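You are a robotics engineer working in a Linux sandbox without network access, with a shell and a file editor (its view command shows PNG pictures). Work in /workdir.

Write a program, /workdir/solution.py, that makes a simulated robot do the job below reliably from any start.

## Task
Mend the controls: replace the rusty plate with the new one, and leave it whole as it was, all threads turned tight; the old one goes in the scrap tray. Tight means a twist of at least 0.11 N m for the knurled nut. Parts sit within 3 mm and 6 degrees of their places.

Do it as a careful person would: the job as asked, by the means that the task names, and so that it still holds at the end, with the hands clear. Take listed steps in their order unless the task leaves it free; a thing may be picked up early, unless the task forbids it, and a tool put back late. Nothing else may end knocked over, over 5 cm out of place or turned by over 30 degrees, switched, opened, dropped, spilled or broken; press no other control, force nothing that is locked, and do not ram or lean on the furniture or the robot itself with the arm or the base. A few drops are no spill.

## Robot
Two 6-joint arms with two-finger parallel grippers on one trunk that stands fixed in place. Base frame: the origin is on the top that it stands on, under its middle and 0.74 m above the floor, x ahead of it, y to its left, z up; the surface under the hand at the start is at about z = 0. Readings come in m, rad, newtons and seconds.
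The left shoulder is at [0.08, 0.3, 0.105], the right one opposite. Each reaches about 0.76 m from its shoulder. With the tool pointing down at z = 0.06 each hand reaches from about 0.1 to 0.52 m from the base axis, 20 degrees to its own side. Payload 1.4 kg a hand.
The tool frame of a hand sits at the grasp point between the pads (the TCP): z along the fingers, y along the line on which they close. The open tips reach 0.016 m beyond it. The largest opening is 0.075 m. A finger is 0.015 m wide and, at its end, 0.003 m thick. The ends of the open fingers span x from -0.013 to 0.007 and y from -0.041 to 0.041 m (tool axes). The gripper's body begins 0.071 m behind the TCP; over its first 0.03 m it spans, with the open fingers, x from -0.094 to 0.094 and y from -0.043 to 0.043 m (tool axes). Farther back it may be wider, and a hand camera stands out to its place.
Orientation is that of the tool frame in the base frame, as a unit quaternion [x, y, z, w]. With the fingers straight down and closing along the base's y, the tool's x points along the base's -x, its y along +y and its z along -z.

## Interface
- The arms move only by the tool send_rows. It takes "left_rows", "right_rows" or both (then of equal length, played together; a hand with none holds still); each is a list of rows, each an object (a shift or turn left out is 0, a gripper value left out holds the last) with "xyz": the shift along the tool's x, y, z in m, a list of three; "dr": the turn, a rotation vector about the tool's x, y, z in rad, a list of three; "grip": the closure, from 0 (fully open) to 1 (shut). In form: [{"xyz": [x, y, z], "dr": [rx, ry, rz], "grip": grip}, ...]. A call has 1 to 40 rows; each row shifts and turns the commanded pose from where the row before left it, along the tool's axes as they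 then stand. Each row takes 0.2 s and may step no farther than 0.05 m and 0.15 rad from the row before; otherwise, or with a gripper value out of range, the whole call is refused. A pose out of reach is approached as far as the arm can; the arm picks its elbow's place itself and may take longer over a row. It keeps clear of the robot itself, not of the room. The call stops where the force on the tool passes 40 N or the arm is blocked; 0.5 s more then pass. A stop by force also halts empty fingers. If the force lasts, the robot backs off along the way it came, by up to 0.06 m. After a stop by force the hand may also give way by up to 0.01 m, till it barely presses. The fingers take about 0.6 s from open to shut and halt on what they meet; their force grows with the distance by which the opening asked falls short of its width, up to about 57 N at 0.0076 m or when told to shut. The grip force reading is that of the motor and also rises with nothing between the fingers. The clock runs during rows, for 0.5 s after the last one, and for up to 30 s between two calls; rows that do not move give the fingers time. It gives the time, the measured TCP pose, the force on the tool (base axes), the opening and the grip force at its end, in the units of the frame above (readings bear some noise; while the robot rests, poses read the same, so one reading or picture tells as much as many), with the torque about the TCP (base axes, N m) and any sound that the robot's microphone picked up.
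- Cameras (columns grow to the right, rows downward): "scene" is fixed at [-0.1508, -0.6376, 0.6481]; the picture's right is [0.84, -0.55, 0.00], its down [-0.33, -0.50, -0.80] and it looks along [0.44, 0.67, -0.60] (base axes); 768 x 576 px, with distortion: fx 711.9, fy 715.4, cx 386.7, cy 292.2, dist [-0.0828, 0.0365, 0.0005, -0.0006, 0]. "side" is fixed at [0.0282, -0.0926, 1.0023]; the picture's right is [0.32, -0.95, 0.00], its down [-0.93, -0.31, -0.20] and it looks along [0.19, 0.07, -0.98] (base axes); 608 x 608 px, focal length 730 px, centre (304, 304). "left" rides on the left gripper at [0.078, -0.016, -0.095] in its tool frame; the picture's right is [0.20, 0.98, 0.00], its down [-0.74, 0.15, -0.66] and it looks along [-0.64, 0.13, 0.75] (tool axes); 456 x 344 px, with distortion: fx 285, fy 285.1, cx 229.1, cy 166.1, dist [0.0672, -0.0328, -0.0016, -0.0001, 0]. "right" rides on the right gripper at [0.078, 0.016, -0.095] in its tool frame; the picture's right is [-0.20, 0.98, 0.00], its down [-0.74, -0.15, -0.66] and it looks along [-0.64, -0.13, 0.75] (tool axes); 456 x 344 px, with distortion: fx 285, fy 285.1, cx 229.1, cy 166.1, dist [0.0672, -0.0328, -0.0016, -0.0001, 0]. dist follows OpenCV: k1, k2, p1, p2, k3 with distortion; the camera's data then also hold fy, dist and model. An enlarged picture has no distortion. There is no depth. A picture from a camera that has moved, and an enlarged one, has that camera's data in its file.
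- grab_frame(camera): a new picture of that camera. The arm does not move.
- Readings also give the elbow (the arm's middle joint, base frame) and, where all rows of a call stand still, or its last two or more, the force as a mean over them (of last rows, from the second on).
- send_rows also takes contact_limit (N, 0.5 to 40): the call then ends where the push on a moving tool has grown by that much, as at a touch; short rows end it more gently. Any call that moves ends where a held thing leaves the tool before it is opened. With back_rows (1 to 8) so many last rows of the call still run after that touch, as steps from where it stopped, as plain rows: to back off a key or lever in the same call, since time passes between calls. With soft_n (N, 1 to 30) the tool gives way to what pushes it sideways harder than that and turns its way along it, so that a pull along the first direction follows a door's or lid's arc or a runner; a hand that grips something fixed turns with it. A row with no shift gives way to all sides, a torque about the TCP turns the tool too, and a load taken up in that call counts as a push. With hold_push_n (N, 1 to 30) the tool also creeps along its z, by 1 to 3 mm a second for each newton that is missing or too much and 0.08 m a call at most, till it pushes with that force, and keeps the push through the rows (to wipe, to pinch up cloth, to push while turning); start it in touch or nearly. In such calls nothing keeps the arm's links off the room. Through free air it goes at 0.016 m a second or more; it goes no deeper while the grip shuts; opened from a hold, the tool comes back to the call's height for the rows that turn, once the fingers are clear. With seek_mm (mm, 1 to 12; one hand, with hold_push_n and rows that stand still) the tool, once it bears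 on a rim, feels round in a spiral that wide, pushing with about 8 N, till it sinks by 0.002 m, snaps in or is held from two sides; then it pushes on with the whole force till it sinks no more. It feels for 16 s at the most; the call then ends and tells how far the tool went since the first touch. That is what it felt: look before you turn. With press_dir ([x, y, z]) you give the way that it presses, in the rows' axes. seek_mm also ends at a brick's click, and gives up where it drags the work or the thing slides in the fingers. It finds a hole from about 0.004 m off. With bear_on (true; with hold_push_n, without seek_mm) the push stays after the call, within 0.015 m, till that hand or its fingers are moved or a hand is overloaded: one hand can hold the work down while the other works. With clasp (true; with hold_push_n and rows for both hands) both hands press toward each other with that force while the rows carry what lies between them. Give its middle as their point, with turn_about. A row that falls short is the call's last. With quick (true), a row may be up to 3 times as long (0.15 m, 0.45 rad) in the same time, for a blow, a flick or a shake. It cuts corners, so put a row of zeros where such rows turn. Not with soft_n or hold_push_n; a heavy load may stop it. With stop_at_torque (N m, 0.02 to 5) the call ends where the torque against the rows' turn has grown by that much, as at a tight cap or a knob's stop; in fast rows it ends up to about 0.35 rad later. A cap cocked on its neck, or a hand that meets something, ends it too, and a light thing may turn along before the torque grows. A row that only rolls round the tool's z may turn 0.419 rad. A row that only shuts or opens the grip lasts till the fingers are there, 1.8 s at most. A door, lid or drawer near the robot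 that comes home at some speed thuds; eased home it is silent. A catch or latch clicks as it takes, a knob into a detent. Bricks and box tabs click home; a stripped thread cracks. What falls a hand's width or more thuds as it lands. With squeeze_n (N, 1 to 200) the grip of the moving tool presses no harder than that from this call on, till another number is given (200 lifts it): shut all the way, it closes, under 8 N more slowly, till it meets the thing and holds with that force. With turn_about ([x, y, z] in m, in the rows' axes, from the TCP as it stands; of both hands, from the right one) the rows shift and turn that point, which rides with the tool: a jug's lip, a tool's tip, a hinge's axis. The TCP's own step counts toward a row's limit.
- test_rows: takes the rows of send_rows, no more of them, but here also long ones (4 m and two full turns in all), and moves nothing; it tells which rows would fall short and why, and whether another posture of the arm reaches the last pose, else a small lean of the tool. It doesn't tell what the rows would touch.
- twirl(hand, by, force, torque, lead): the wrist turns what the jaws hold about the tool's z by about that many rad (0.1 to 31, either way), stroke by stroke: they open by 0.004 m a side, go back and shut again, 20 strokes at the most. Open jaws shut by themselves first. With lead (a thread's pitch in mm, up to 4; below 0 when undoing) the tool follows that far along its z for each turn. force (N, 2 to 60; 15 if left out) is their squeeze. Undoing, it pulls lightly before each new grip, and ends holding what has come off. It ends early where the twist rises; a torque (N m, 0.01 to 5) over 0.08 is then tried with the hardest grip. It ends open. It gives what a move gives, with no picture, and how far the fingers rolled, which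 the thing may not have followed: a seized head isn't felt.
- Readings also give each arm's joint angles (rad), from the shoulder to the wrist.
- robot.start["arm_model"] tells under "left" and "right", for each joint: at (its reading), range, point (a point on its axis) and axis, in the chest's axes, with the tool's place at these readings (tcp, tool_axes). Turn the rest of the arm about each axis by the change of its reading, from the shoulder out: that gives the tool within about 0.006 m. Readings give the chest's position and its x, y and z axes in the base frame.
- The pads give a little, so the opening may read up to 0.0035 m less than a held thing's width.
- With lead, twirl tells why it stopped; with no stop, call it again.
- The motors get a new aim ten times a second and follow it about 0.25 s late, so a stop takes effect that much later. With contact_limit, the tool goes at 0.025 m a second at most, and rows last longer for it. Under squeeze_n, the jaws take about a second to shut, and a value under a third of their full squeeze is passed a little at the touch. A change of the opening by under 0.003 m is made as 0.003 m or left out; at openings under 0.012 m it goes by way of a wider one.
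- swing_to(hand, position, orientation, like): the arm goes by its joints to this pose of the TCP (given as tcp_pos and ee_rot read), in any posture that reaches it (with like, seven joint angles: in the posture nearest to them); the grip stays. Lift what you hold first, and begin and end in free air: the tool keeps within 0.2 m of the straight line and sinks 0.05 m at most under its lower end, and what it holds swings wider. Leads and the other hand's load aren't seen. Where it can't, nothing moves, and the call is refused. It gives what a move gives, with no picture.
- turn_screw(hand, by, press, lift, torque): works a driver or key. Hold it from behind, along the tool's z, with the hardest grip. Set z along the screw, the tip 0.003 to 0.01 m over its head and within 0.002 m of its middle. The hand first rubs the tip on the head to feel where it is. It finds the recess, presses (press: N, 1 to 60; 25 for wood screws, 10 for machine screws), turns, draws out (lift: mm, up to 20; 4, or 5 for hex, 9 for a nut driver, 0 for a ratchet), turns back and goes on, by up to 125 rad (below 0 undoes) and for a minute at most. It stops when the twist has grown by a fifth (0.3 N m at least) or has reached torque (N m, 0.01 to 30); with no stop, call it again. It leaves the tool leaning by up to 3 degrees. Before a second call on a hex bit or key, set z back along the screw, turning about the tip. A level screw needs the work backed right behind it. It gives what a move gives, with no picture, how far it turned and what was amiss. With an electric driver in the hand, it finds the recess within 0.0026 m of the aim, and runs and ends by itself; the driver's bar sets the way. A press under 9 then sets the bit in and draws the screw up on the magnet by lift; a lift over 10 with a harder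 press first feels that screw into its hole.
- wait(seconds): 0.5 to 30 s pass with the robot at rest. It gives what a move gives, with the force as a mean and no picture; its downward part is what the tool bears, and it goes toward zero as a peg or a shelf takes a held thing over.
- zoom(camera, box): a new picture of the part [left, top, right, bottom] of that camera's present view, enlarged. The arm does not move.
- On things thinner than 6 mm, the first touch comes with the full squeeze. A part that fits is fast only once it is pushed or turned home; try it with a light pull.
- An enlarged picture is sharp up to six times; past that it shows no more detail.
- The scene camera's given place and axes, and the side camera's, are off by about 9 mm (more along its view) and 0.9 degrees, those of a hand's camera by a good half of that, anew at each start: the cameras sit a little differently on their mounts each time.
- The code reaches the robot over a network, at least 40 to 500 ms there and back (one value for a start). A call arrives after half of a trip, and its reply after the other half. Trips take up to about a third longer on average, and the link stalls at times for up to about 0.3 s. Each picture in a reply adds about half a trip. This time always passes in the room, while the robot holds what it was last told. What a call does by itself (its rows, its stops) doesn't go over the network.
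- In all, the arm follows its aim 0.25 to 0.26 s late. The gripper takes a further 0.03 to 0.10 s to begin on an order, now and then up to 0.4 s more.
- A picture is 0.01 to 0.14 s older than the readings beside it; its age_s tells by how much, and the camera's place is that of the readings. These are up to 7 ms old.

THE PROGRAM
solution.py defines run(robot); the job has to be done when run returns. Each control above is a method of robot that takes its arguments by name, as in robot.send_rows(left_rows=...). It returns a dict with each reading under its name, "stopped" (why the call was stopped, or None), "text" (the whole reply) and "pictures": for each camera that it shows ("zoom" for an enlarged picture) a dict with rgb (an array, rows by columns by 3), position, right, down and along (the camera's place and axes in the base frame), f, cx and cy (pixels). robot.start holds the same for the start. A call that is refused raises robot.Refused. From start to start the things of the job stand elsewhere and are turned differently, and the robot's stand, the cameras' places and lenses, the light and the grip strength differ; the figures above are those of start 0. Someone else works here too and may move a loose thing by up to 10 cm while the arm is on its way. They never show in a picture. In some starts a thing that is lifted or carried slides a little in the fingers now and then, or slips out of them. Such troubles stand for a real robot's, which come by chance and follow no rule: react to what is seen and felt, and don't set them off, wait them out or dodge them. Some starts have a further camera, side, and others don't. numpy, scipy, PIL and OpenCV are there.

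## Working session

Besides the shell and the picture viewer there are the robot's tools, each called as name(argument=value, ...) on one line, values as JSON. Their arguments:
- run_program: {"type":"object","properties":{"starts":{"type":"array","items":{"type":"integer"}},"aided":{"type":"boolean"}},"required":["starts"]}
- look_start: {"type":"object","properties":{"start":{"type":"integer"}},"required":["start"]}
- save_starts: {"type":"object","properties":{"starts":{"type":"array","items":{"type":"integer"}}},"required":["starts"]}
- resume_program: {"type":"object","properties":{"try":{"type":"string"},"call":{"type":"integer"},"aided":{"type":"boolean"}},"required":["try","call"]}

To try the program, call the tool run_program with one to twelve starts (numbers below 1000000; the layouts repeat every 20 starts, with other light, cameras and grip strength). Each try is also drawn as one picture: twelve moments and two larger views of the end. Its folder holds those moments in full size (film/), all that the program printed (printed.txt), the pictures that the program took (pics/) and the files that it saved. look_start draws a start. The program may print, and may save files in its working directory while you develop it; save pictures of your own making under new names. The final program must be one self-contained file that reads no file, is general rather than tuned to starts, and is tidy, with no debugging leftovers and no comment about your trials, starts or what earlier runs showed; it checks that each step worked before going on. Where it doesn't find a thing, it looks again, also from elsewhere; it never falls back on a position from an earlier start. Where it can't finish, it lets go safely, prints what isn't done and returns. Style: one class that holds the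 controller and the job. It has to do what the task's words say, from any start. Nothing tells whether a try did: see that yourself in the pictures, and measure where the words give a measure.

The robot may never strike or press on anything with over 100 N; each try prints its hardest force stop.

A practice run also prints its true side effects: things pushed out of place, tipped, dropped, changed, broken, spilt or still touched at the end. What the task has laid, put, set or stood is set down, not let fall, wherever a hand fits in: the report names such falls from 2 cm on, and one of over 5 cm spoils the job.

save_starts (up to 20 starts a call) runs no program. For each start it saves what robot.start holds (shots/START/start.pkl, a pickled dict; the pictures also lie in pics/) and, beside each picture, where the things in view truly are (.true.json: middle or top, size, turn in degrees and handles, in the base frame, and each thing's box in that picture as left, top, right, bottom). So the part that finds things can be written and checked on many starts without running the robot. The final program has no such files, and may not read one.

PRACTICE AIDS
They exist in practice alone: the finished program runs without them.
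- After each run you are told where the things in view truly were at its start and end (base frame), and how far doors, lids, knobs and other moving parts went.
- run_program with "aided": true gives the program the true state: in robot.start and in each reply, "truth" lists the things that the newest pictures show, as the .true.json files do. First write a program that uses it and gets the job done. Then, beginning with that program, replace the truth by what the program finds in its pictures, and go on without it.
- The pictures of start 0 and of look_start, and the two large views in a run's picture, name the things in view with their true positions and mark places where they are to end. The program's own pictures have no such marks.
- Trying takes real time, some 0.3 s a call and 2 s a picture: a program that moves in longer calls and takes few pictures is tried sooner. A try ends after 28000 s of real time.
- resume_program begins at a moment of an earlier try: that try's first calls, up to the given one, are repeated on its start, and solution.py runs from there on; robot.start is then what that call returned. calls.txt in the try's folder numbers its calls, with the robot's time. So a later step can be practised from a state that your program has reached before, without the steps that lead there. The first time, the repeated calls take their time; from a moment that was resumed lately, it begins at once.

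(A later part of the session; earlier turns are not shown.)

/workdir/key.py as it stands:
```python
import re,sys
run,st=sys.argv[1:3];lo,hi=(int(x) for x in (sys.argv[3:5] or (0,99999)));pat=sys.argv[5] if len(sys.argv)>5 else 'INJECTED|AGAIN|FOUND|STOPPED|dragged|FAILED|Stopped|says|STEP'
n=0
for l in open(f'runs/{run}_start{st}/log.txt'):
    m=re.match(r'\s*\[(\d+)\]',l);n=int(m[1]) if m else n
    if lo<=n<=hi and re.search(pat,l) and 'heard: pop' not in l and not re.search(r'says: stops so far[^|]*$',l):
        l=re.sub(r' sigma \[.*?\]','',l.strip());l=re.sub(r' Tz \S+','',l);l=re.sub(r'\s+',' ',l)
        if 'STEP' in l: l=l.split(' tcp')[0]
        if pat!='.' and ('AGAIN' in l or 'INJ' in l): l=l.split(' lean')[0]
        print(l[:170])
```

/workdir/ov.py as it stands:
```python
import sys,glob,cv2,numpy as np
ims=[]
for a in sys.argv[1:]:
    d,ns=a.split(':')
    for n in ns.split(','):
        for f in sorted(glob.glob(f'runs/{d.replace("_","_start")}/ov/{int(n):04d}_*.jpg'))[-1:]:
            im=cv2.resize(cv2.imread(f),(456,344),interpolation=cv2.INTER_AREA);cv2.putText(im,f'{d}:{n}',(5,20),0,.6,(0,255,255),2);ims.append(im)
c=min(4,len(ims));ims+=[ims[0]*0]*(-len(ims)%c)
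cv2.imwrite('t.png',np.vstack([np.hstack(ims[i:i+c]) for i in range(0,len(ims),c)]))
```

View /workdir/t.png

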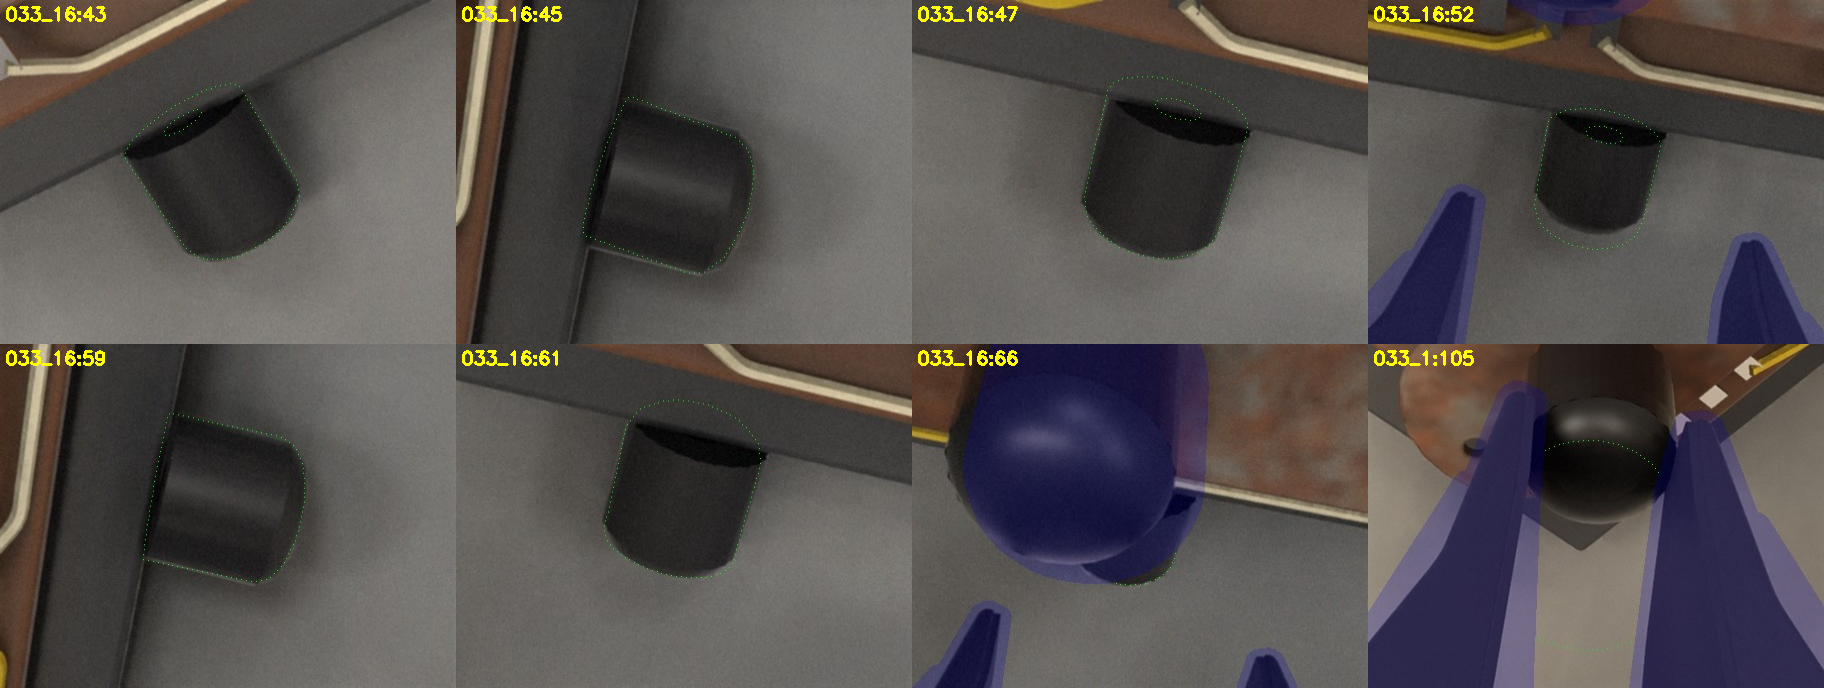

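```bash
cd /workdir && for s in 3 9 14; do echo == $s; python3 key.py 033 $s 0 9999 'INJECTED|AGAIN|FOUND|STOPPED|dragged|FAILED|Stopped|says' | cut -c1-150; done
```

```text
== 3
[127] INJECTED nut L t 210 tcp [-45. 48.2 100.5]
[128] AGAIN take_off 0 L t 212 tcp [-45.2 48.1 99.9]
[137] FOUND after 9 calls nut [-85. 50. 3.] tilt 0 yaw 2 | true ([-83.0, 52.0, 3.0], 0, 82.0)
[171] INJECTED nut L t 329 tcp [-47.1 0.2 96.3]
[172] AGAIN take_off 0 L t 330 tcp [-47. -0.5 95.9]
[181] FOUND after 9 calls nut [-73. 2. 3.] tilt 0 yaw 2 | true ([-73.0, 2.0, 3.0], 0, 76.0)
[243] FOUND after 2 calls tray [ -44. -274. 14.] tilt 0 yaw 168 | true ([-47.0, -267.0, 14.0], 0, -102.0)
[258] INJECTED rusty plate R t 506 tcp [ 0.6 1.1 66. ]
[259] AGAIN scrap 0 R t 508 tcp [ 0.3 0.9 63.5]
[263] FOUND after 4 calls tray [ -46. -271. 14.] tilt 0 yaw 167 | true ([-47.0, -267.0, 14.0], 0, -102.0)
[268] send_rows says: right hand out of reach, approached as far as the arm can: row 14 (row 14: joint 4 at its end (1 is at the shoulder); short by 0
[279] FOUND after 16 calls rusty plate [ 2. 3. 41.] tilt 8 yaw -179 | true ([0.0, 0.0, 43.0], 0, -90.0)
[307] AGAIN scrap 1 R t 584 tcp [ -42. -265.5 45.5]
[311] FOUND after 4 calls tray [ -46. -271. 14.] tilt 0 yaw 167 | true ([-47.0, -267.0, 14.0], 0, -102.0)
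[313] FOUND after 2 calls rusty plate [ -46. -276. 5.] tilt 4 yaw 167 | true ([-48.0, -273.0, 5.0], 0, -102.0)
[318] FOUND after 4 calls new plate [ 55. 230. 20.] tilt 3 yaw 6 | true ([57.0, 230.0, 20.0], 0, -83.0)
[348] INJECTED new plate L t 635 tcp [ 1.2 1.5 49.9]
[441] INJECTED nut L t 809 tcp [ 0.7 -0.2 67.2]
[470] AGAIN fit_nut 0 L t 884 tcp [-0.9 -0.6 85.2]
[570] INJECTED nut L t 1070 tcp [ 0.8 -48. 84.7]
[571] AGAIN fit_nut 0 L t 1072 tcp [ 0.7 -46.8 82.5]
[580] FOUND after 9 calls nut [ -1. -48. 52.] tilt 0 yaw 2 | true ([0.0, -48.0, 52.0], 0, 29.0)
[593] AGAIN fit_nut 1 L t 1101 tcp [ -0.3 -47.4 87.9]
[763] INJECTED knob L t 1385 tcp [ 2.2 48.8 79.7]
[764] AGAIN fit_knob 0 L t 1386 tcp [ 3.1 49.8 79.8]
[774] FOUND after 10 calls knob [176. 81. 9.] tilt 90 yaw 122 | true ([170.0, 76.0, 10.0], 90, 27.0)
[779] AGAIN fit_knob 1 L t 1408 tcp [174.5 87.4 48.8]
[788] FOUND after 9 calls knob [169. 76. 9.] tilt 90 yaw 113 | true ([170.0, 76.0, 10.0], 90, 27.0)
[793] AGAIN fit_knob 2 L t 1431 tcp [167.4 80.5 52.3]
[802] FOUND after 9 calls knob [171. 79. 9.] tilt 90 yaw 113 | true ([170.0, 76.0, 10.0], 90, 27.0)
[807] AGAIN fit_knob 3 L t 1453 tcp [168.4 85. 53.2]
[816] FOUND after 9 calls knob [169. 77. 9.] tilt 90 yaw 113 | true ([170.0, 76.0, 10.0], 90, 27.0)
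[821] AGAIN fit_knob 4 L t 1476 tcp [167.3 82.2 50.7]
[830] FOUND after 9 calls knob [168. 76. 9.] tilt 90 yaw 113 | true ([170.0, 76.0, 10.0], 90, 27.0)
[835] AGAIN fit_knob 5 L t 1499 tcp [165.1 82.9 54.7]
[844] FOUND after 9 calls knob [169. 76. 9.] tilt 90 yaw 113 | true ([170.0, 76.0, 10.0], 90, 27.0)
[849] AGAIN fit_knob 6 L t 1522 tcp [167.7 81.6 51.3]
[858] FOUND after 9 calls knob [169. 77. 9.] tilt 90 yaw 113 | true ([170.0, 76.0, 10.0], 90, 27.0)
[863] AGAIN fit_knob 7 L t 1544 tcp [167.4 81.8 51.6]
[872] FOUND after 9 calls knob [171. 79. 9.] tilt 90 yaw 113 | true ([170.0, 76.0, 10.0], 90, 27.0)
[877] AGAIN fit_knob 8 L t 1567 tcp [170.8 84.4 53.1]
[886] FOUND after 9 calls knob [169. 77. 9.] tilt 90 yaw 113 | true ([170.0, 76.0, 10.0], 90, 27.0)
[891] AGAIN fit_knob 9 L t 1590 tcp [167.4 82.3 49.9]
[900] FOUND after 9 calls knob [169. 77. 9.] tilt 90 yaw 113 | true ([170.0, 76.0, 10.0], 90, 27.0)
[905] AGAIN fit_knob 10 L t 1613 tcp [168.2 83.4 52. ]
[914] FOUND after 9 calls knob [169. 77. 9.] tilt 90 yaw 113 | true ([170.0, 76.0, 10.0], 90, 27.0)
[919] AGAIN fit_knob 11 L t 1636 tcp [167. 81.3 53.4]
Stopped: the step failed again and again. Not done: push the knobs on.
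FAILED 919
[919] FAILED L t 1636 tcp [167. 81.3 53.4] lean [ 15.4 -36.6] yaw -67.9 F [-0.5, 0.5, 1.9] w 37.7 0.0
== 9
[238] FOUND after 4 calls tray [ -23. -295. 14.] tilt 0 yaw 2 | true ([-29.0, -293.0, 14.0], 0, -88.0)
[253] INJECTED rusty plate R t 482 tcp [ -26.1 -282.9 40.6]
[254] AGAIN scrap 0 R t 485 tcp [ -27.1 -283.4 40. ]
[260] FOUND after 6 calls tray [ -26. -296. 14.] tilt 0 yaw 2 | true ([-29.0, -293.0, 14.0], 0, -88.0)
[262] FOUND after 2 calls rusty plate [ -28. -284. 6.] tilt 2 yaw 1 | true ([-29.0, -283.0, 5.0], 0, -89.0)
[267] FOUND after 4 calls new plate [ 47. 265. 19.] tilt 6 yaw 167 | true ([53.0, 263.0, 20.0], 0, -103.0)
[283] INJECTED new plate L t 527 tcp [-1.1 1. 76.5]
[284] AGAIN fit_plate 0 L t 529 tcp [ 0.3 0.4 78.5]
[285] STOPPED send_rows: stopped in row 1 (left hand): the held thing left the tool; the commanded pose is now the measured one
[285] send_rows says: stopped in row 1 (left hand): the held thing left the tool; the commanded pose is now the measured one
[288] FOUND after 4 calls new plate [-0. 0. 50.] tilt 18 yaw -0 | true ([-1.0, 0.0, 49.0], 32, -90.0)
[298] AGAIN fit_plate 1 L t 552 tcp [ 0.3 -4.5 62.2]
[299] STOPPED send_rows: stopped in row 1 (left hand): the held thing left the tool; the commanded pose is now the measured one
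[299] send_rows says: stopped in row 1 (left hand): the held thing left the tool; the commanded pose is now the measured one
[316] FOUND after 18 calls new plate [ 98. 117. 67.] tilt 33 yaw 173 | true ([-3.0, 1.0, 58.0], 71, -91.0)
[321] dragged L t 600 tcp [ 86.7 138.2 15.5] lean [ 0.4 -0.2] yaw -23.9 F [4.1, -2.3, 4.9] w 0.0 45.7
[322] AGAIN fit_plate 2 L t 602 tcp [ 86.1 137.3 41.2]
[350] FOUND after 28 calls new plate [ 86. 162. 71.] tilt 30 yaw 173 | true ([-3.0, 1.0, 58.0], 71, -91.0)
[355] dragged L t 667 tcp [ 84.9 189.2 15.3] lean [ 0.3 -0.3] yaw -17.9 F [1.7, -2.3, 5.0] w 0.0 46.0
[356] AGAIN fit_plate 3 L t 668 tcp [ 82.8 189.6 41.6]
[372] FOUND after 16 calls new plate [102. 124. 69.] tilt 34 yaw 172 | true ([-3.0, 1.0, 58.0], 71, -91.0)
[377] dragged L t 712 tcp [ 90.6 148.1 15.1] lean [ 0.5 -0.5] yaw -22.9 F [5.6, -2.8, 5.7] w 0.0 46.2
[378] AGAIN fit_plate 4 L t 714 tcp [ 89.8 150.4 39. ]
[406] FOUND after 28 calls new plate [111. 162. 54.] tilt 37 yaw 173 | true ([-3.0, 1.0, 58.0], 71, -91.0)
[411] dragged L t 778 tcp [ 92.8 178. 15.3] lean [ 0.6 -0.7] yaw -16.2 F [3.4, -2.2, 6.3] w 0.0 18.9
[412] AGAIN fit_plate 5 L t 779 tcp [ 91.4 179.3 37.7]
Stopped: a new plate was not found. Not done: put the new plate on; screw the nuts on; make sure that all nuts are tight; push the knobs on.
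FAILED 480
[480] FAILED L t 900 tcp [-35.4 259.4 130.3] lean [0.3 0.1] yaw -76.9 F [1.6, -2.2, 0.6] w 74.9 0.1
== 14
[64] INJECTED knob L t 64 tcp [79.4 -0.1 17.4]
[258] INJECTED nut L t 447 tcp [-10.5 45. 96.2]
[259] AGAIN take_off 0 L t 448 tcp [-10.3 45.2 96.3]
[268] FOUND after 9 calls nut [ 1. 71. 47.] tilt 0 yaw -0 | true ([2.0, 71.0, 47.0], 180, -138.0)
[278] AGAIN take_off 1 L t 472 tcp [-0.4 70.8 79.5]
[294] FOUND after 4 calls tray [ -32. -258. 14.] tilt 0 yaw 4 | true None
[321] AGAIN scrap 0 R t 520 tcp [ -29.5 -246.6 48.2]
[325] FOUND after 4 calls tray [ -28. -259. 14.] tilt 0 yaw 3 | true None
[327] FOUND after 2 calls rusty plate [ -30. -247. 5.] tilt 2 yaw 4 | true None
[332] FOUND after 4 calls new plate [ 23. 248. 20.] tilt 1 yaw 177 | true None
[347] INJECTED new plate L t 553 tcp [ 12.1 124.2 93.1]
[348] AGAIN fit_plate 0 L t 555 tcp [ 12.3 123. 93.3]
[352] FOUND after 4 calls new plate [ 15. 171. 18.] tilt 3 yaw 177 | true None
[411] INJECTED nut L t 618 tcp [-0.8 48.5 76.4]
[412] AGAIN fit_nut 0 L t 620 tcp [-2. 48.5 75.4]
[421] FOUND after 9 calls nut [-1. 47. 47.] tilt 0 yaw -0 | true ([0.0, 48.0, 47.0], 180, -160.0)
[426] AGAIN fit_nut 1 L t 637 tcp [-0.4 46.5 90.4]
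[441] FOUND after 15 calls nut [-1. 47. 46.] tilt 0 yaw -0 | true ([0.0, 48.0, 47.0], 180, -160.0)
[446] AGAIN fit_nut 2 L t 662 tcp [-0.7 45.8 90.7]
[466] FOUND after 20 calls nut [-2. 47. 46.] tilt 0 yaw -0 | true ([0.0, 48.0, 47.0], 180, -160.0)
[471] AGAIN fit_nut 3 L t 691 tcp [-1.2 45.4 90.8]
[486] FOUND after 15 calls nut [-2. 46. 46.] tilt 0 yaw -0 | true ([0.0, 48.0, 47.0], 180, -160.0)
[491] AGAIN fit_nut 4 L t 716 tcp [-1.8 45.2 91.9]
[506] FOUND after 15 calls nut [-1. 46. 46.] tilt 0 yaw -0 | true ([0.0, 48.0, 47.0], 180, -160.0)
[511] AGAIN fit_nut 5 L t 740 tcp [-0.4 46.5 91.5]
[526] FOUND after 15 calls nut [-1. 47. 46.] tilt 0 yaw -0 | true ([0.0, 48.0, 47.0], 180, -160.0)
[531] AGAIN fit_nut 6 L t 764 tcp [-2.2 44.8 90.2]
[551] FOUND after 20 calls nut [-1. 47. 46.] tilt 0 yaw -0 | true ([0.0, 48.0, 47.0], 180, -160.0)
[556] AGAIN fit_nut 7 L t 794 tcp [-0.8 47. 90.2]
[571] FOUND after 15 calls nut [-2. 47. 47.] tilt 0 yaw -0 | true ([0.0, 48.0, 47.0], 180, -160.0)
[576] AGAIN fit_nut 8 L t 818 tcp [-2.8 46.1 90.6]
[591] FOUND after 15 calls nut [-1. 47. 46.] tilt 0 yaw -0 | true ([0.0, 48.0, 47.0], 180, -160.0)
[596] AGAIN fit_nut 9 L t 843 tcp [-0.6 45.6 92.3]
[611] FOUND after 15 calls nut [-1. 47. 46.] tilt 0 yaw -0 | true ([0.0, 48.0, 47.0], 180, -160.0)
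[616] AGAIN fit_nut 10 L t 867 tcp [-1.3 45.7 92.5]
[631] FOUND after 15 calls nut [-1. 47. 46.] tilt 0 yaw -0 | true ([0.0, 48.0, 47.0], 180, -160.0)
[636] AGAIN fit_nut 11 L t 891 tcp [-0.9 45.8 92.3]
Stopped: the step failed again and again. Not done: screw the nuts on; make sure that all nuts are tight; push the knobs on.
FAILED 636
[636] FAILED L t 891 tcp [-0.9 45.8 92.3] lean [ 0.5 -0.2] yaw -44.5 F [-0.7, 2.2, 1.1] w 29.6 0.1
```

```bash
cd /workdir && python3 key.py 033 3 764 795 . | grep -v "fit jig"; python3 key.py 033 14 411 446 . | grep -v "fit jig"; python3 key.py 033 9 283 316 . | grep -v "fit jig"; python3 ov.py 033_3:774,779,788,793 033_14:421,426 033_9:288,291,294,296,316,350
```

```text
[764] TROUBLE slipped L t 1386 tcp [ 3.1 49.8 79.8] lean [ 0.6 -0.4] yaw -26.3 F [-0.6, 0.2, -0.6] w 0.0 23.2
NEWLY [('dome knob', [0.452, 0.207, 0.01], 27.0, 90)]
[764] AGAIN fit_knob 0 L t 1386 tcp [ 3.1 49.8 79.8] lean [ 0.6 -0.4] yaw -26.3 F [-0.6, 0.2, -0.6] w 0.0 23.2
[769] fit knob share 0.12 n 20 at [-19.58 39.95 46.21]
[770] fit knob share 0.51 n 37 at [170.68 84.84 5.93]
[772] fit knob share 0.60 n 71 at [176.86 71.52 8.49]
[774] fit knob share 0.61 n 79 at [181.15 72.75 4.02]
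[774] FOUND after 10 calls knob [176. 81. 9.] tilt 90 yaw 122 | true ([170.0, 76.0, 10.0], 90, 27.0)
[779] fit knob share 0.37 n 37 at [179.95 69.21 9.28]
[779] AGAIN fit_knob 1 L t 1408 tcp [174.5 87.4 48.8] lean [ 21.5 -33.4] yaw -57.6 F [0.5, 0.4, 1.8] w 38.1 0.0
[784] fit knob share 0.74 n 79 at [171.69 69.31 12.48]
[786] fit knob share 0.74 n 82 at [174.63 69.14 11.52]
[788] fit knob share 0.63 n 84 at [172.81 67.3 13.64]
[788] FOUND after 9 calls knob [169. 76. 9.] tilt 90 yaw 113 | true ([170.0, 76.0, 10.0], 90, 27.0)
[793] fit knob share 0.34 n 34 at [177.14 66.53 9.38]
[793] AGAIN fit_knob 2 L t 1431 tcp [167.4 80.5 52.3] lean [ 15.3 -36.6] yaw -67.5 F [2.2, 1.0, 1.5] w 38.1 0.1
[411] INJECTED nut L t 618 tcp [-0.8 48.5 76.4] lean [-0.7 0.7] yaw -44.6 F [1.6, -1.2, -0.1] w 23.8 0.0
[412] TROUBLE slipped L t 620 tcp [-2. 48.5 75.4] lean [-1. 0.7] yaw -44.5 F [-0.7, -0.2, -0.3] w 5.5 32.9
NEWLY [('new plate', [0.282, 0.03, 0.043], -91.0, 0), ('rusty plate', [0.251, -0.214, 0.005], -86.0, 0)]
[412] AGAIN fit_nut 0 L t 620 tcp [-2. 48.5 75.4] lean [-1. 0.7] yaw -44.5 F [-0.7, -0.2, -0.3] w 5.5 32.9
[417] fit nut share 0.46 n 45 at [-0.79 47.02 42.56]
[419] fit nut share 0.51 n 50 at [ 0.03 41.59 46.02]
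[421] fit nut share 0.63 n 63 at [-1.08 46.65 43.56]
[421] FOUND after 9 calls nut [-1. 47. 47.] tilt 0 yaw -0 | true ([0.0, 48.0, 47.0], 180, -160.0)
[426] fit nut share 0.37 n 30 at [-1.93 47.11 43.46]
[426] AGAIN fit_nut 1 L t 637 tcp [-0.4 46.5 90.4] lean [-0. 0.3] yaw -44.5 F [3.3, -0.9, 2.0] w 29.9 0.1
[431] fit nut share 0.44 n 43 at [-1.05 47.62 42.05]
[432] fit nut share 0.35 n 31 at [-3.71 0.25 52.95]
[433] fit nut share 0.34 n 26 at [ 10.23 -19.99 43.28]
[434] fit nut share 0.27 n 24 at [20.49 73.21 26.63]
[437] fit nut share 0.49 n 48 at [-0.83 47.09 41.8 ]
[439] fit nut share 0.46 n 42 at [ 0.85 41.51 44.21]
[441] fit nut share 0.61 n 62 at [-1.09 47.4 43.17]
[441] FOUND after 15 calls nut [-1. 47. 46.] tilt 0 yaw -0 | true ([0.0, 48.0, 47.0], 180, -160.0)
[446] fit nut share 0.40 n 32 at [-1.86 46.38 43.09]
[446] AGAIN fit_nut 2 L t 662 tcp [-0.7 45.8 90.7] lean [ 0.3 -0.1] yaw -44.0 F [0.9, -0.8, 1.4] w 29.3 0.0
[283] INJECTED new plate L t 527 tcp [-1.1 1. 76.5] lean [-2.4 1.6] yaw -89.9 F [0.1, -0.2, -1.1] w 42.5 0.2
[284] TROUBLE slipped L t 529 tcp [ 0.3 0.4 78.5] lean [-1.7 1.5] yaw -89.9 F [-0.7, 1.1, -0.2] w 5.5 36.8
NEWLY [('new plate', [0.281, 0.03, 0.049], -90.0, 32)]
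[284] AGAIN fit_plate 0 L t 529 tcp [ 0.3 0.4 78.5] lean [-1.7 1.5] yaw -89.9 F [-0.7, 1.1, -0.2] w 5.5 36.8
[285] STOPPED send_rows: stopped in row 1 (left hand): the held thing left the tool; the commanded pose is now the measured one
[285] send_rows says: stopped in row 1 (left hand): the held thing left the tool; the commanded pose is now the measured one
[288] fit new plate share 0.89 n 185 at [ 0.11 0.37 49.32]
[288] FOUND after 4 calls new plate [-0. 0. 50.] tilt 18 yaw -0 | true ([-1.0, 0.0, 49.0], 32, -90.0)
[292] fit new plate share 0.75 n 152 at [ 1.67 -5.19 41.7 ]
[295] fit new plate share 0.68 n 169 at [ 1.7 -4.4 44.35]
[296] taking L t 544 tcp [ 1.8 -5.8 51.9] lean [ 0.5 -2. ] yaw -90.3 F [-0.5, 0.0, 1.3] w 51.9 0.2
[297] took L t 550 tcp [ 2.4 -5.3 50.1] lean [ 0.8 -1.8] yaw -90.4 F [1.7, -1.3, -0.2] w 33.5 30.0
[298] TROUBLE slipped L t 552 tcp [ 0.3 -4.5 62.2] lean [-0.1 -1. ] yaw -90.0 F [-1.5, 2.0, -4.0] w 25.7 30.5
NEWLY [('new plate', [0.282, 0.03, 0.056], -90.0, 41)]
[298] AGAIN fit_plate 1 L t 552 tcp [ 0.3 -4.5 62.2] lean [-0.1 -1. ] yaw -90.0 F [-1.5, 2.0, -4.0] w 25.7 30.5
[299] STOPPED send_rows: stopped in row 1 (left hand): the held thing left the tool; the commanded pose is now the measured one
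[299] send_rows says: stopped in row 1 (left hand): the held thing left the tool; the commanded pose is now the measured one
[316] fit new plate share 0.95 n 110 at [ 97.58 116.86 66.52]
[316] FOUND after 18 calls new plate [ 98. 117. 67.] tilt 33 yaw 173 | true ([-3.0, 1.0, 58.0], 71, -91.0)
```

View /workdir/t.png

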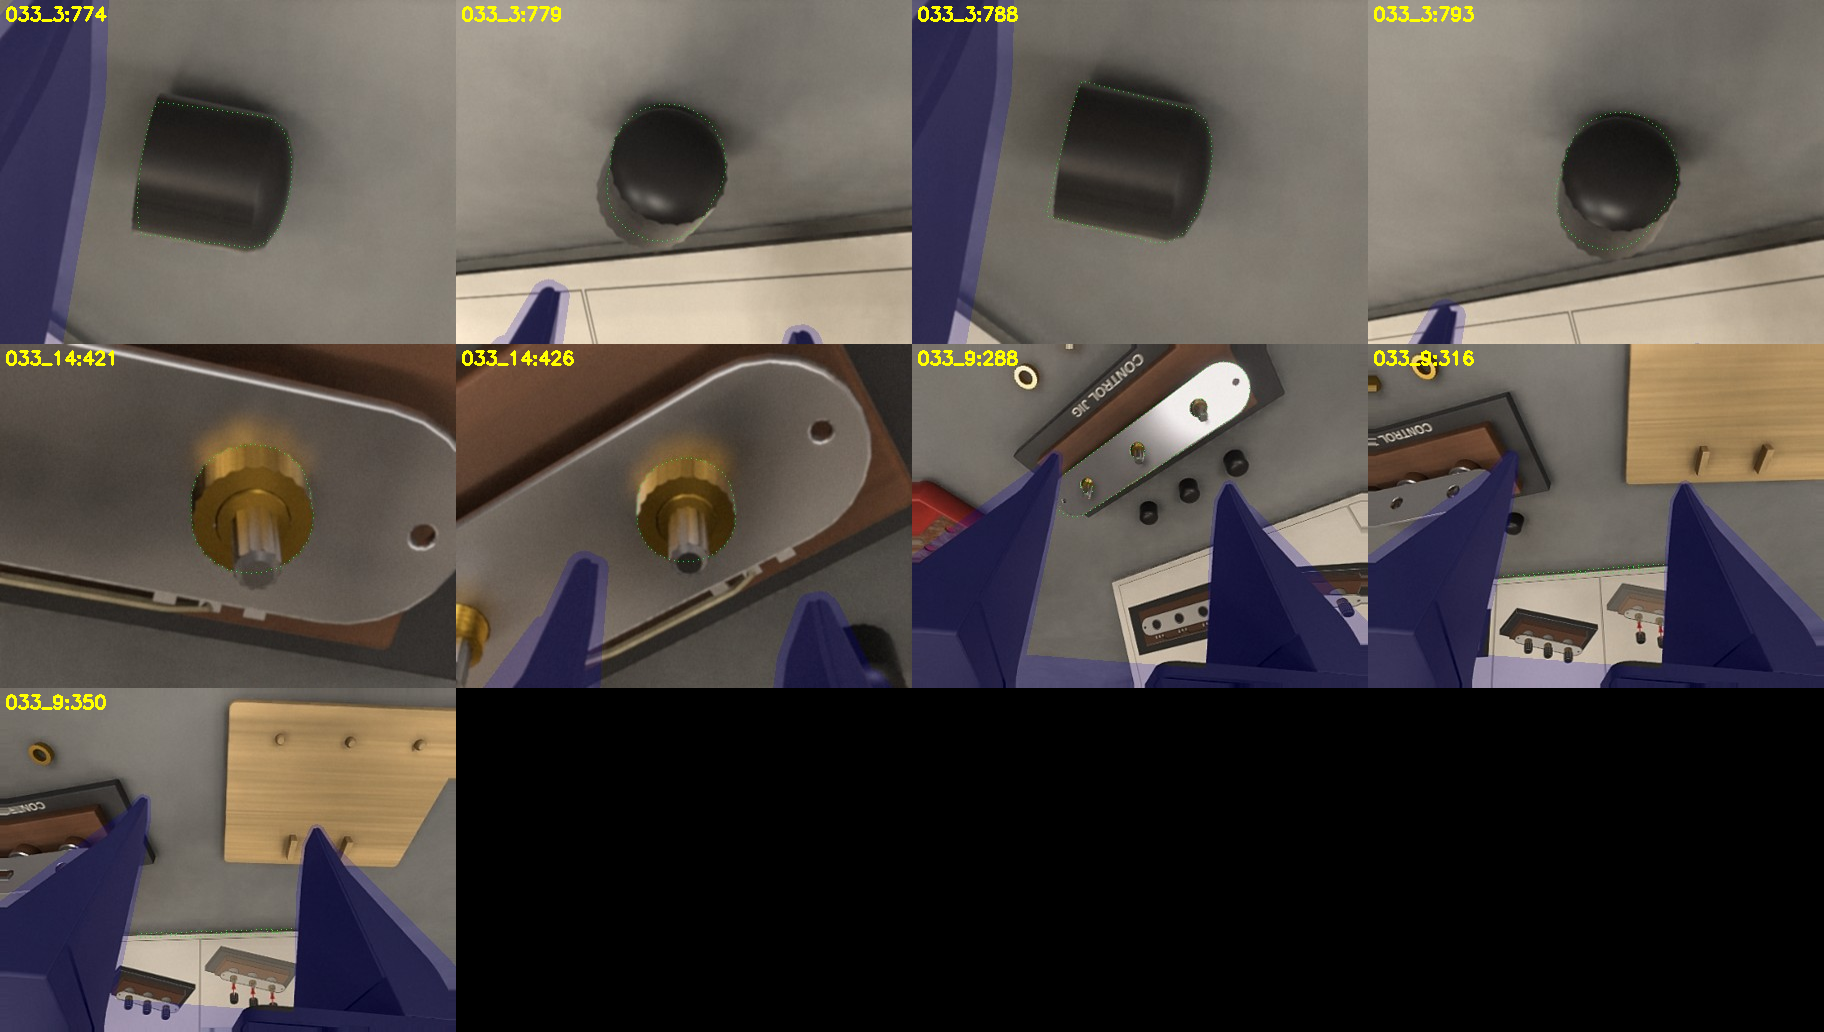

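```bash
cd /workdir && for s in 25 4 12 13; do echo == $s; python3 key.py 033 $s 0 9999 'INJECTED|AGAIN|FOUND|dragged|FAILED|Stopped|NEWLY.*control jig' | sed "s/NEWLY.*\(('control jig[^)]*)\).*/NEWLY \1/" | cut -c1-125 | head -42; done
```

```text
== 25
NEWLY [('new plate', [0.337, 0.251, 0.02], -108.0, 0), ('knurled nut', [0.282, 0.078, 0.047], -90.0, 0), ('dome knob', [0.282
[142] INJECTED nut R t 193 tcp [-71.7 -46.6 95.3]
[143] AGAIN take_off 0 R t 194 tcp [-71.7 -46.9 95.3]
[152] FOUND after 9 calls nut [-88. -31. 3.] tilt 0 yaw -3 | true ([-90.0, -35.0, 3.0], 180, 54.0)
[241] INJECTED nut L t 412 tcp [-49.5 63.3 97.9]
[242] AGAIN take_off 0 L t 413 tcp [-50.1 62.6 98. ]
[251] FOUND after 9 calls nut [-42. 60. 17.] tilt 0 yaw -3 | true ([-41.0, 60.0, 17.0], 0, 74.0)
[255] dragged L t 436 tcp [-63.3 70.2 30.6] lean [ 1.3 -0.9] yaw -52.8 F [3.7, -1.2, 0.5] w 0.0 10.9
[256] AGAIN take_off 1 L t 437 tcp [-64.4 72.1 56.8]
[265] FOUND after 9 calls nut [-48. 62. 8.] tilt 90 yaw -3 | true ([-50.0, 61.0, 8.0], 90, 92.0)
[270] dragged L t 458 tcp [-48.6 80. 29.4] lean [ 2. -2.] yaw -53.4 F [2.2, -3.1, 5.5] w 0.0 9.8
[271] AGAIN take_off 2 L t 459 tcp [-51.5 81.8 55.2]
[280] FOUND after 9 calls nut [-48. 70. 8.] tilt 90 yaw -174 | true ([-51.0, 69.0, 8.0], 90, 94.0)
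[285] dragged L t 480 tcp [-49.4 88.8 29.2] lean [ 2.1 -2.1] yaw -52.2 F [2.1, -3.4, 6.6] w 0.0 10.4
[286] AGAIN take_off 3 L t 481 tcp [-49.6 90. 52.2]
[295] FOUND after 9 calls nut [-52. 76. 8.] tilt 90 yaw 7 | true ([-51.0, 74.0, 8.0], 90, 93.0)
[300] dragged L t 502 tcp [-59.9 104.1 24. ] lean [-0.1 1.1] yaw -52.0 F [1.1, -1.5, -0.3] w 0.0 9.1
[301] AGAIN take_off 4 L t 503 tcp [-60.3 104. 50.3]
[310] FOUND after 9 calls nut [-48. 87. 8.] tilt 90 yaw 6 | true ([-52.0, 85.0, 8.0], 90, -86.0)
[314] dragged L t 523 tcp [-49.7 102.6 29.2] lean [ 2. -2.5] yaw -49.6 F [0.3, -4.1, 3.5] w 0.0 13.6
[315] AGAIN take_off 5 L t 524 tcp [-50.4 103.1 55.3]
[324] FOUND after 9 calls nut [-50. 91. 8.] tilt 90 yaw -174 | true ([-52.0, 90.0, 8.0], 90, -86.0)
[328] dragged L t 544 tcp [-60. 118.9 23.9] lean [0.2 0.5] yaw -49.4 F [1.4, -1.5, 0.6] w 0.0 9.7
[329] AGAIN take_off 6 L t 545 tcp [-61.3 120. 49.4]
[338] FOUND after 9 calls nut [-68. 100. 3.] tilt 180 yaw -3 | true ([-67.0, 98.0, 3.0], 180, 137.0)
[356] AGAIN take_off 7 L t 567 tcp [-71.5 105.4 35.4]
[376] FOUND after 9 calls nut [-81. 70. 8.] tilt 90 yaw 56 | true ([-82.0, 68.0, 8.0], 90, 145.0)
[386] AGAIN take_off 8 L t 604 tcp [-83.8 73.8 38.8]
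[406] FOUND after 9 calls nut [-83. 67. 3.] tilt 0 yaw -3 | true ([-82.0, 65.0, 3.0], 0, -168.0)
[410] FOUND after 2 calls tray [ -35. -275. 14.] tilt 0 yaw 15 | true ([-27.0, -273.0, 14.0], 0, -75.0)
[438] AGAIN scrap 0 R t 664 tcp [ -25.5 -270.9 44.6]
[444] FOUND after 6 calls tray [ -28. -275. 14.] tilt 0 yaw 15 | true ([-27.0, -273.0, 14.0], 0, -75.0)
[446] FOUND after 2 calls rusty plate [ -31. -275. 7.] tilt 2 yaw 16 | true ([-29.0, -272.0, 5.0], 0, -75.0)
[449] FOUND after 2 calls new plate [ 55. 219. 20.] tilt 2 yaw 162 | true ([55.0, 221.0, 20.0], 0, -108.0)
[467] INJECTED new plate L t 700 tcp [-3. 0.6 98.5]
[468] AGAIN fit_plate 0 L t 702 tcp [-3.1 0.7 97.9]
[472] FOUND after 4 calls new plate [97. 87. 8.] tilt 4 yaw 51 | true ([98.0, 86.0, 6.0], 176, -39.0)
[524] INJECTED nut L t 758 tcp [-0.2 49.6 62.8]
[587] INJECTED nut L t 880 tcp [ 0.2 -0.2 67.9]
[626] AGAIN fit_nut 0 L t 954 tcp [ 5.8 -5.8 70.7]
NEWLY [('new plate', [0.286, 0.024, 0.043], -91.0, 180), ('knurled nut', [0.286, 0.072, 0.047], 96.0, 0), ('knurled nut', [0.
[629] AGAIN fit_nut 1 L t 957 tcp [-58.8 15.5 103.2]
== 4
NEWLY [('new plate', [0.263, 0.229, 0.02], -87.0, 0), ('knurled nut', [0.232, 0.028, 0.047], -90.0, 0), ('dome knob', [0.232,
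[34] INJECTED knob L t 35 tcp [-0.3 47.8 87.7]
[35] AGAIN take_off 0 L t 36 tcp [-0.6 48. 88.9]
[44] FOUND after 9 calls knob [-1. 48. 64.] tilt 0 yaw -0 | true ([0.0, 48.0, 63.0], 0, -90.0)
[54] AGAIN take_off 1 L t 60 tcp [-1.2 47.4 91.6]
[271] FOUND after 4 calls tray [ 13. -244. 14.] tilt 0 yaw -6 | true ([12.0, -240.0, 14.0], 0, -97.0)
[285] INJECTED rusty plate R t 491 tcp [ 0.3 -0.6 69.1]
[286] AGAIN scrap 0 R t 494 tcp [ 0.8 0.4 71.4]
[290] FOUND after 4 calls tray [ 12. -244. 14.] tilt 0 yaw -7 | true ([14.0, -243.0, 14.0], 0, -97.0)
[292] FOUND after 2 calls rusty plate [-3. 2. 43.] tilt 1 yaw -0 | true ([0.0, 0.0, 43.0], 0, -90.0)
[317] AGAIN scrap 1 R t 530 tcp [ 10. -241.8 48.1]
[321] FOUND after 4 calls tray [ 11. -245. 14.] tilt 0 yaw -7 | true ([14.0, -243.0, 14.0], 0, -97.0)
[323] FOUND after 2 calls rusty plate [ 11. -245. 5.] tilt 1 yaw 173 | true ([14.0, -244.0, 5.0], 0, -97.0)
NEWLY ('control jig', [0.23, -0.017, 0.032], -90.0, 0)
[328] FOUND after 4 calls new plate [ 31. 250. 19.] tilt 11 yaw 3 | true ([33.0, 246.0, 20.0], 0, -87.0)
[340] INJECTED new plate L t 560 tcp [ 1.7 -0.3 94.9]
[341] AGAIN fit_plate 0 L t 562 tcp [ 2.2 -0.3 95. ]
[345] FOUND after 4 calls new plate [81. 88. 9.] tilt 10 yaw 52 | true ([80.0, 82.0, 10.0], 171, -38.0)
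[409] INJECTED nut L t 648 tcp [ 1.5 49.5 65.4]
[492] INJECTED nut R t 813 tcp [ 1.5 -3.6 66.6]
[527] AGAIN fit_nut 0 R t 882 tcp [ 1.1 1.2 68.7]
NEWLY [('new plate', [0.155, -0.102, 0.045], -77.0, 176), ('knurled nut', [0.145, -0.055, 0.05], -53.0, 4), ('knurled nut', [
[542] AGAIN fit_nut 1 R t 893 tcp [-79.3 -94.8 104.5]
[582] FOUND after 40 calls nut [-124. -81. 3.] tilt 0 yaw -0 | true ([-47.0, 14.0, 3.0], 1, -71.0)
[597] AGAIN fit_nut 2 R t 957 tcp [-127.3 -90.4 44.4]
[636] FOUND after 39 calls nut [-124. -81. 3.] tilt 0 yaw -0 | true ([-47.0, 14.0, 3.0], 2, -71.0)
[657] AGAIN fit_nut 3 R t 1029 tcp [-128.1 -85. 44.4]
[696] FOUND after 39 calls nut [-124. -80. 3.] tilt 0 yaw -0 | true ([-47.0, 14.0, 3.0], 2, -71.0)
[717] AGAIN fit_nut 4 R t 1098 tcp [-128.7 -85.8 44.3]
[755] FOUND after 38 calls nut [-124. -80. 3.] tilt 0 yaw -0 | true ([-47.0, 14.0, 3.0], 2, -71.0)
[776] AGAIN fit_nut 5 R t 1167 tcp [-128. -86.6 44.5]
[814] FOUND after 38 calls nut [-124. -80. 3.] tilt 0 yaw -0 | true ([-47.0, 14.0, 3.0], 2, -71.0)
[835] AGAIN fit_nut 6 R t 1235 tcp [-131.9 -86.6 36.5]
[873] FOUND after 38 calls nut [-124. -80. 3.] tilt 0 yaw -0 | true ([-48.0, 14.0, 3.0], 2, -71.0)
[888] AGAIN fit_nut 7 R t 1298 tcp [-128.3 -95. 38.7]
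[927] FOUND after 39 calls nut [-123. -80. 3.] tilt 0 yaw -0 | true ([-47.0, 14.0, 3.0], 2, -71.0)
[948] AGAIN fit_nut 8 R t 1367 tcp [-127. -82.7 45.1]
[986] FOUND after 38 calls nut [-124. -81. 3.] tilt 0 yaw -0 | true ([-47.0, 14.0, 3.0], 2, -71.0)
[1007] AGAIN fit_nut 9 R t 1435 tcp [-135.7 -90.5 37.6]
[1045] FOUND after 38 calls nut [-123. -80. 3.] tilt 0 yaw -0 | true ([-48.0, 14.0, 3.0], 2, -72.0)
[1066] AGAIN fit_nut 10 R t 1504 tcp [-126.9 -80.1 43.9]
[1104] FOUND after 38 calls nut [-123. -81. 3.] tilt 0 yaw -0 | true ([-48.0, 14.0, 3.0], 2, -72.0)
== 12
NEWLY [('new plate', [0.284, 0.22, 0.02], -102.0, 0), ('knurled nut', [0.232, 0.028, 0.047], -90.0, 0), ('dome knob', [0.232,
[68] INJECTED knob R t 85 tcp [79.3 1.3 77.5]
[69] AGAIN take_off 0 R t 87 tcp [79. 1.1 76.6]
[78] FOUND after 9 calls knob [78. 0. 10.] tilt 0 yaw 0 | true ([77.0, 1.0, 9.0], 0, -85.0)
[189] INJECTED nut R t 353 tcp [-78.6 0.7 96.3]
[190] AGAIN take_off 0 R t 355 tcp [-79.5 0.2 95.7]
[199] FOUND after 9 calls nut [-66. -3. 3.] tilt 0 yaw 0 | true ([-65.0, -2.0, 3.0], 0, 52.0)
[252] FOUND after 2 calls tray [ 46. -236. 14.] tilt 0 yaw 160 | true ([44.0, -236.0, 14.0], 0, -110.0)
[272] AGAIN scrap 0 R t 528 tcp [ 46.5 -236. 48.7]
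[276] FOUND after 4 calls tray [ 48. -237. 14.] tilt 0 yaw 160 | true ([44.0, -236.0, 14.0], 0, -110.0)
[278] FOUND after 2 calls rusty plate [ 46. -238. 6.] tilt 2 yaw 160 | true ([43.0, -237.0, 5.0], 0, -110.0)
[283] FOUND after 4 calls new plate [ 50. 243. 20.] tilt 2 yaw 167 | true ([52.0, 240.0, 20.0], 0, -102.0)
[337] INJECTED nut L t 608 tcp [ 0.7 47.8 67.9]
[372] AGAIN fit_nut 0 L t 688 tcp [ 1.6 46.4 76. ]
NEWLY [('new plate', [0.179, 0.006, 0.046], -61.0, 5), ('knurled nut', [0.156, 0.048, 0.055], 8.0, 5), ('knurled nut', [0.166
[384] AGAIN fit_nut 1 L t 699 tcp [-72.4 -12.3 104. ]
Stopped: a nut was not found. Not done: screw the nuts on; make sure that all nuts are tight; push the knobs on.
FAILED 550
[550] FAILED L t 960 tcp [-107.3 42. 95.4] lean [0. 0.4] yaw -124.1 F [1.2, -5.6, 1.7] w 75.0 0.1
== 13
NEWLY [('new plate', [0.306, 0.331, 0.02], -82.0, 0), ('knurled nut', [0.282, 0.128, 0.047], -90.0, 0), ('dome knob', [0.282,
[35] INJECTED knob L t 32 tcp [36.9 47.2 94.8]
[36] AGAIN take_off 0 L t 34 tcp [37.5 47.4 95. ]
[45] FOUND after 9 calls knob [-1. 48. 64.] tilt 0 yaw -0 | true ([0.0, 48.0, 63.0], 0, -90.0)
[58] AGAIN take_off 1 L t 58 tcp [-1.5 47.5 93.7]
[81] INJECTED knob L t 79 tcp [-0.7 0.2 83. ]
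[82] AGAIN take_off 0 L t 80 tcp [ 0. -0.5 88.2]
[91] FOUND after 9 calls knob [-1. 1. 64.] tilt 0 yaw -0 | true ([0.0, 0.0, 62.0], 0, -90.0)
[103] AGAIN take_off 1 L t 103 tcp [-0.5 2.9 71.8]
NEWLY [('knurled nut', [0.258, 0.17, 0.047], -172.0, 0), ('dome knob', [0.441, 0.255, 0.009], 48.0, 0), ('knurled nut', [0.21
[205] INJECTED knob L t 186 tcp [ 78.8 -95.9 18.8]
[453] FOUND after 2 calls tray [348. 7. 14.] tilt 0 yaw -123 | true ([344.0, 6.0, 14.0], 0, -115.0)
[472] INJECTED rusty plate R t 604 tcp [346.4 4.6 25.7]
[473] AGAIN scrap 0 R t 607 tcp [346.3 4.7 25. ]
[477] FOUND after 4 calls tray [349. 5. 14.] tilt 0 yaw -124 | true ([344.0, 6.0, 14.0], 0, -115.0)
[479] FOUND after 2 calls rusty plate [346. 3. 5.] tilt 3 yaw -123 | true ([344.0, 3.0, 5.0], 0, -115.0)
[484] FOUND after 4 calls new plate [-151. 118. 21.] tilt 0 yaw 89 | true ([-152.0, 118.0, 20.0], 0, -82.0)
[583] AGAIN fit_nut 0 L t 776 tcp [ 89.1 -12.1 16.3]
[592] FOUND after 9 calls nut [128. -73. 3.] tilt 0 yaw 81 | true ([127.0, -71.0, 3.0], 0, -56.0)
[769] AGAIN fit_knob 0 L t 1102 tcp [ 59.2 145.7 50.6]
Stopped: a knob was not found. Not done: push the knobs on.
FAILED 946
[946] FAILED L t 1302 tcp [-65.8 30.8 134.6] lean [-0.5 0.4] yaw -20.4 F [1.4, -3.3, 1.6] w 74.5 0.0
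```

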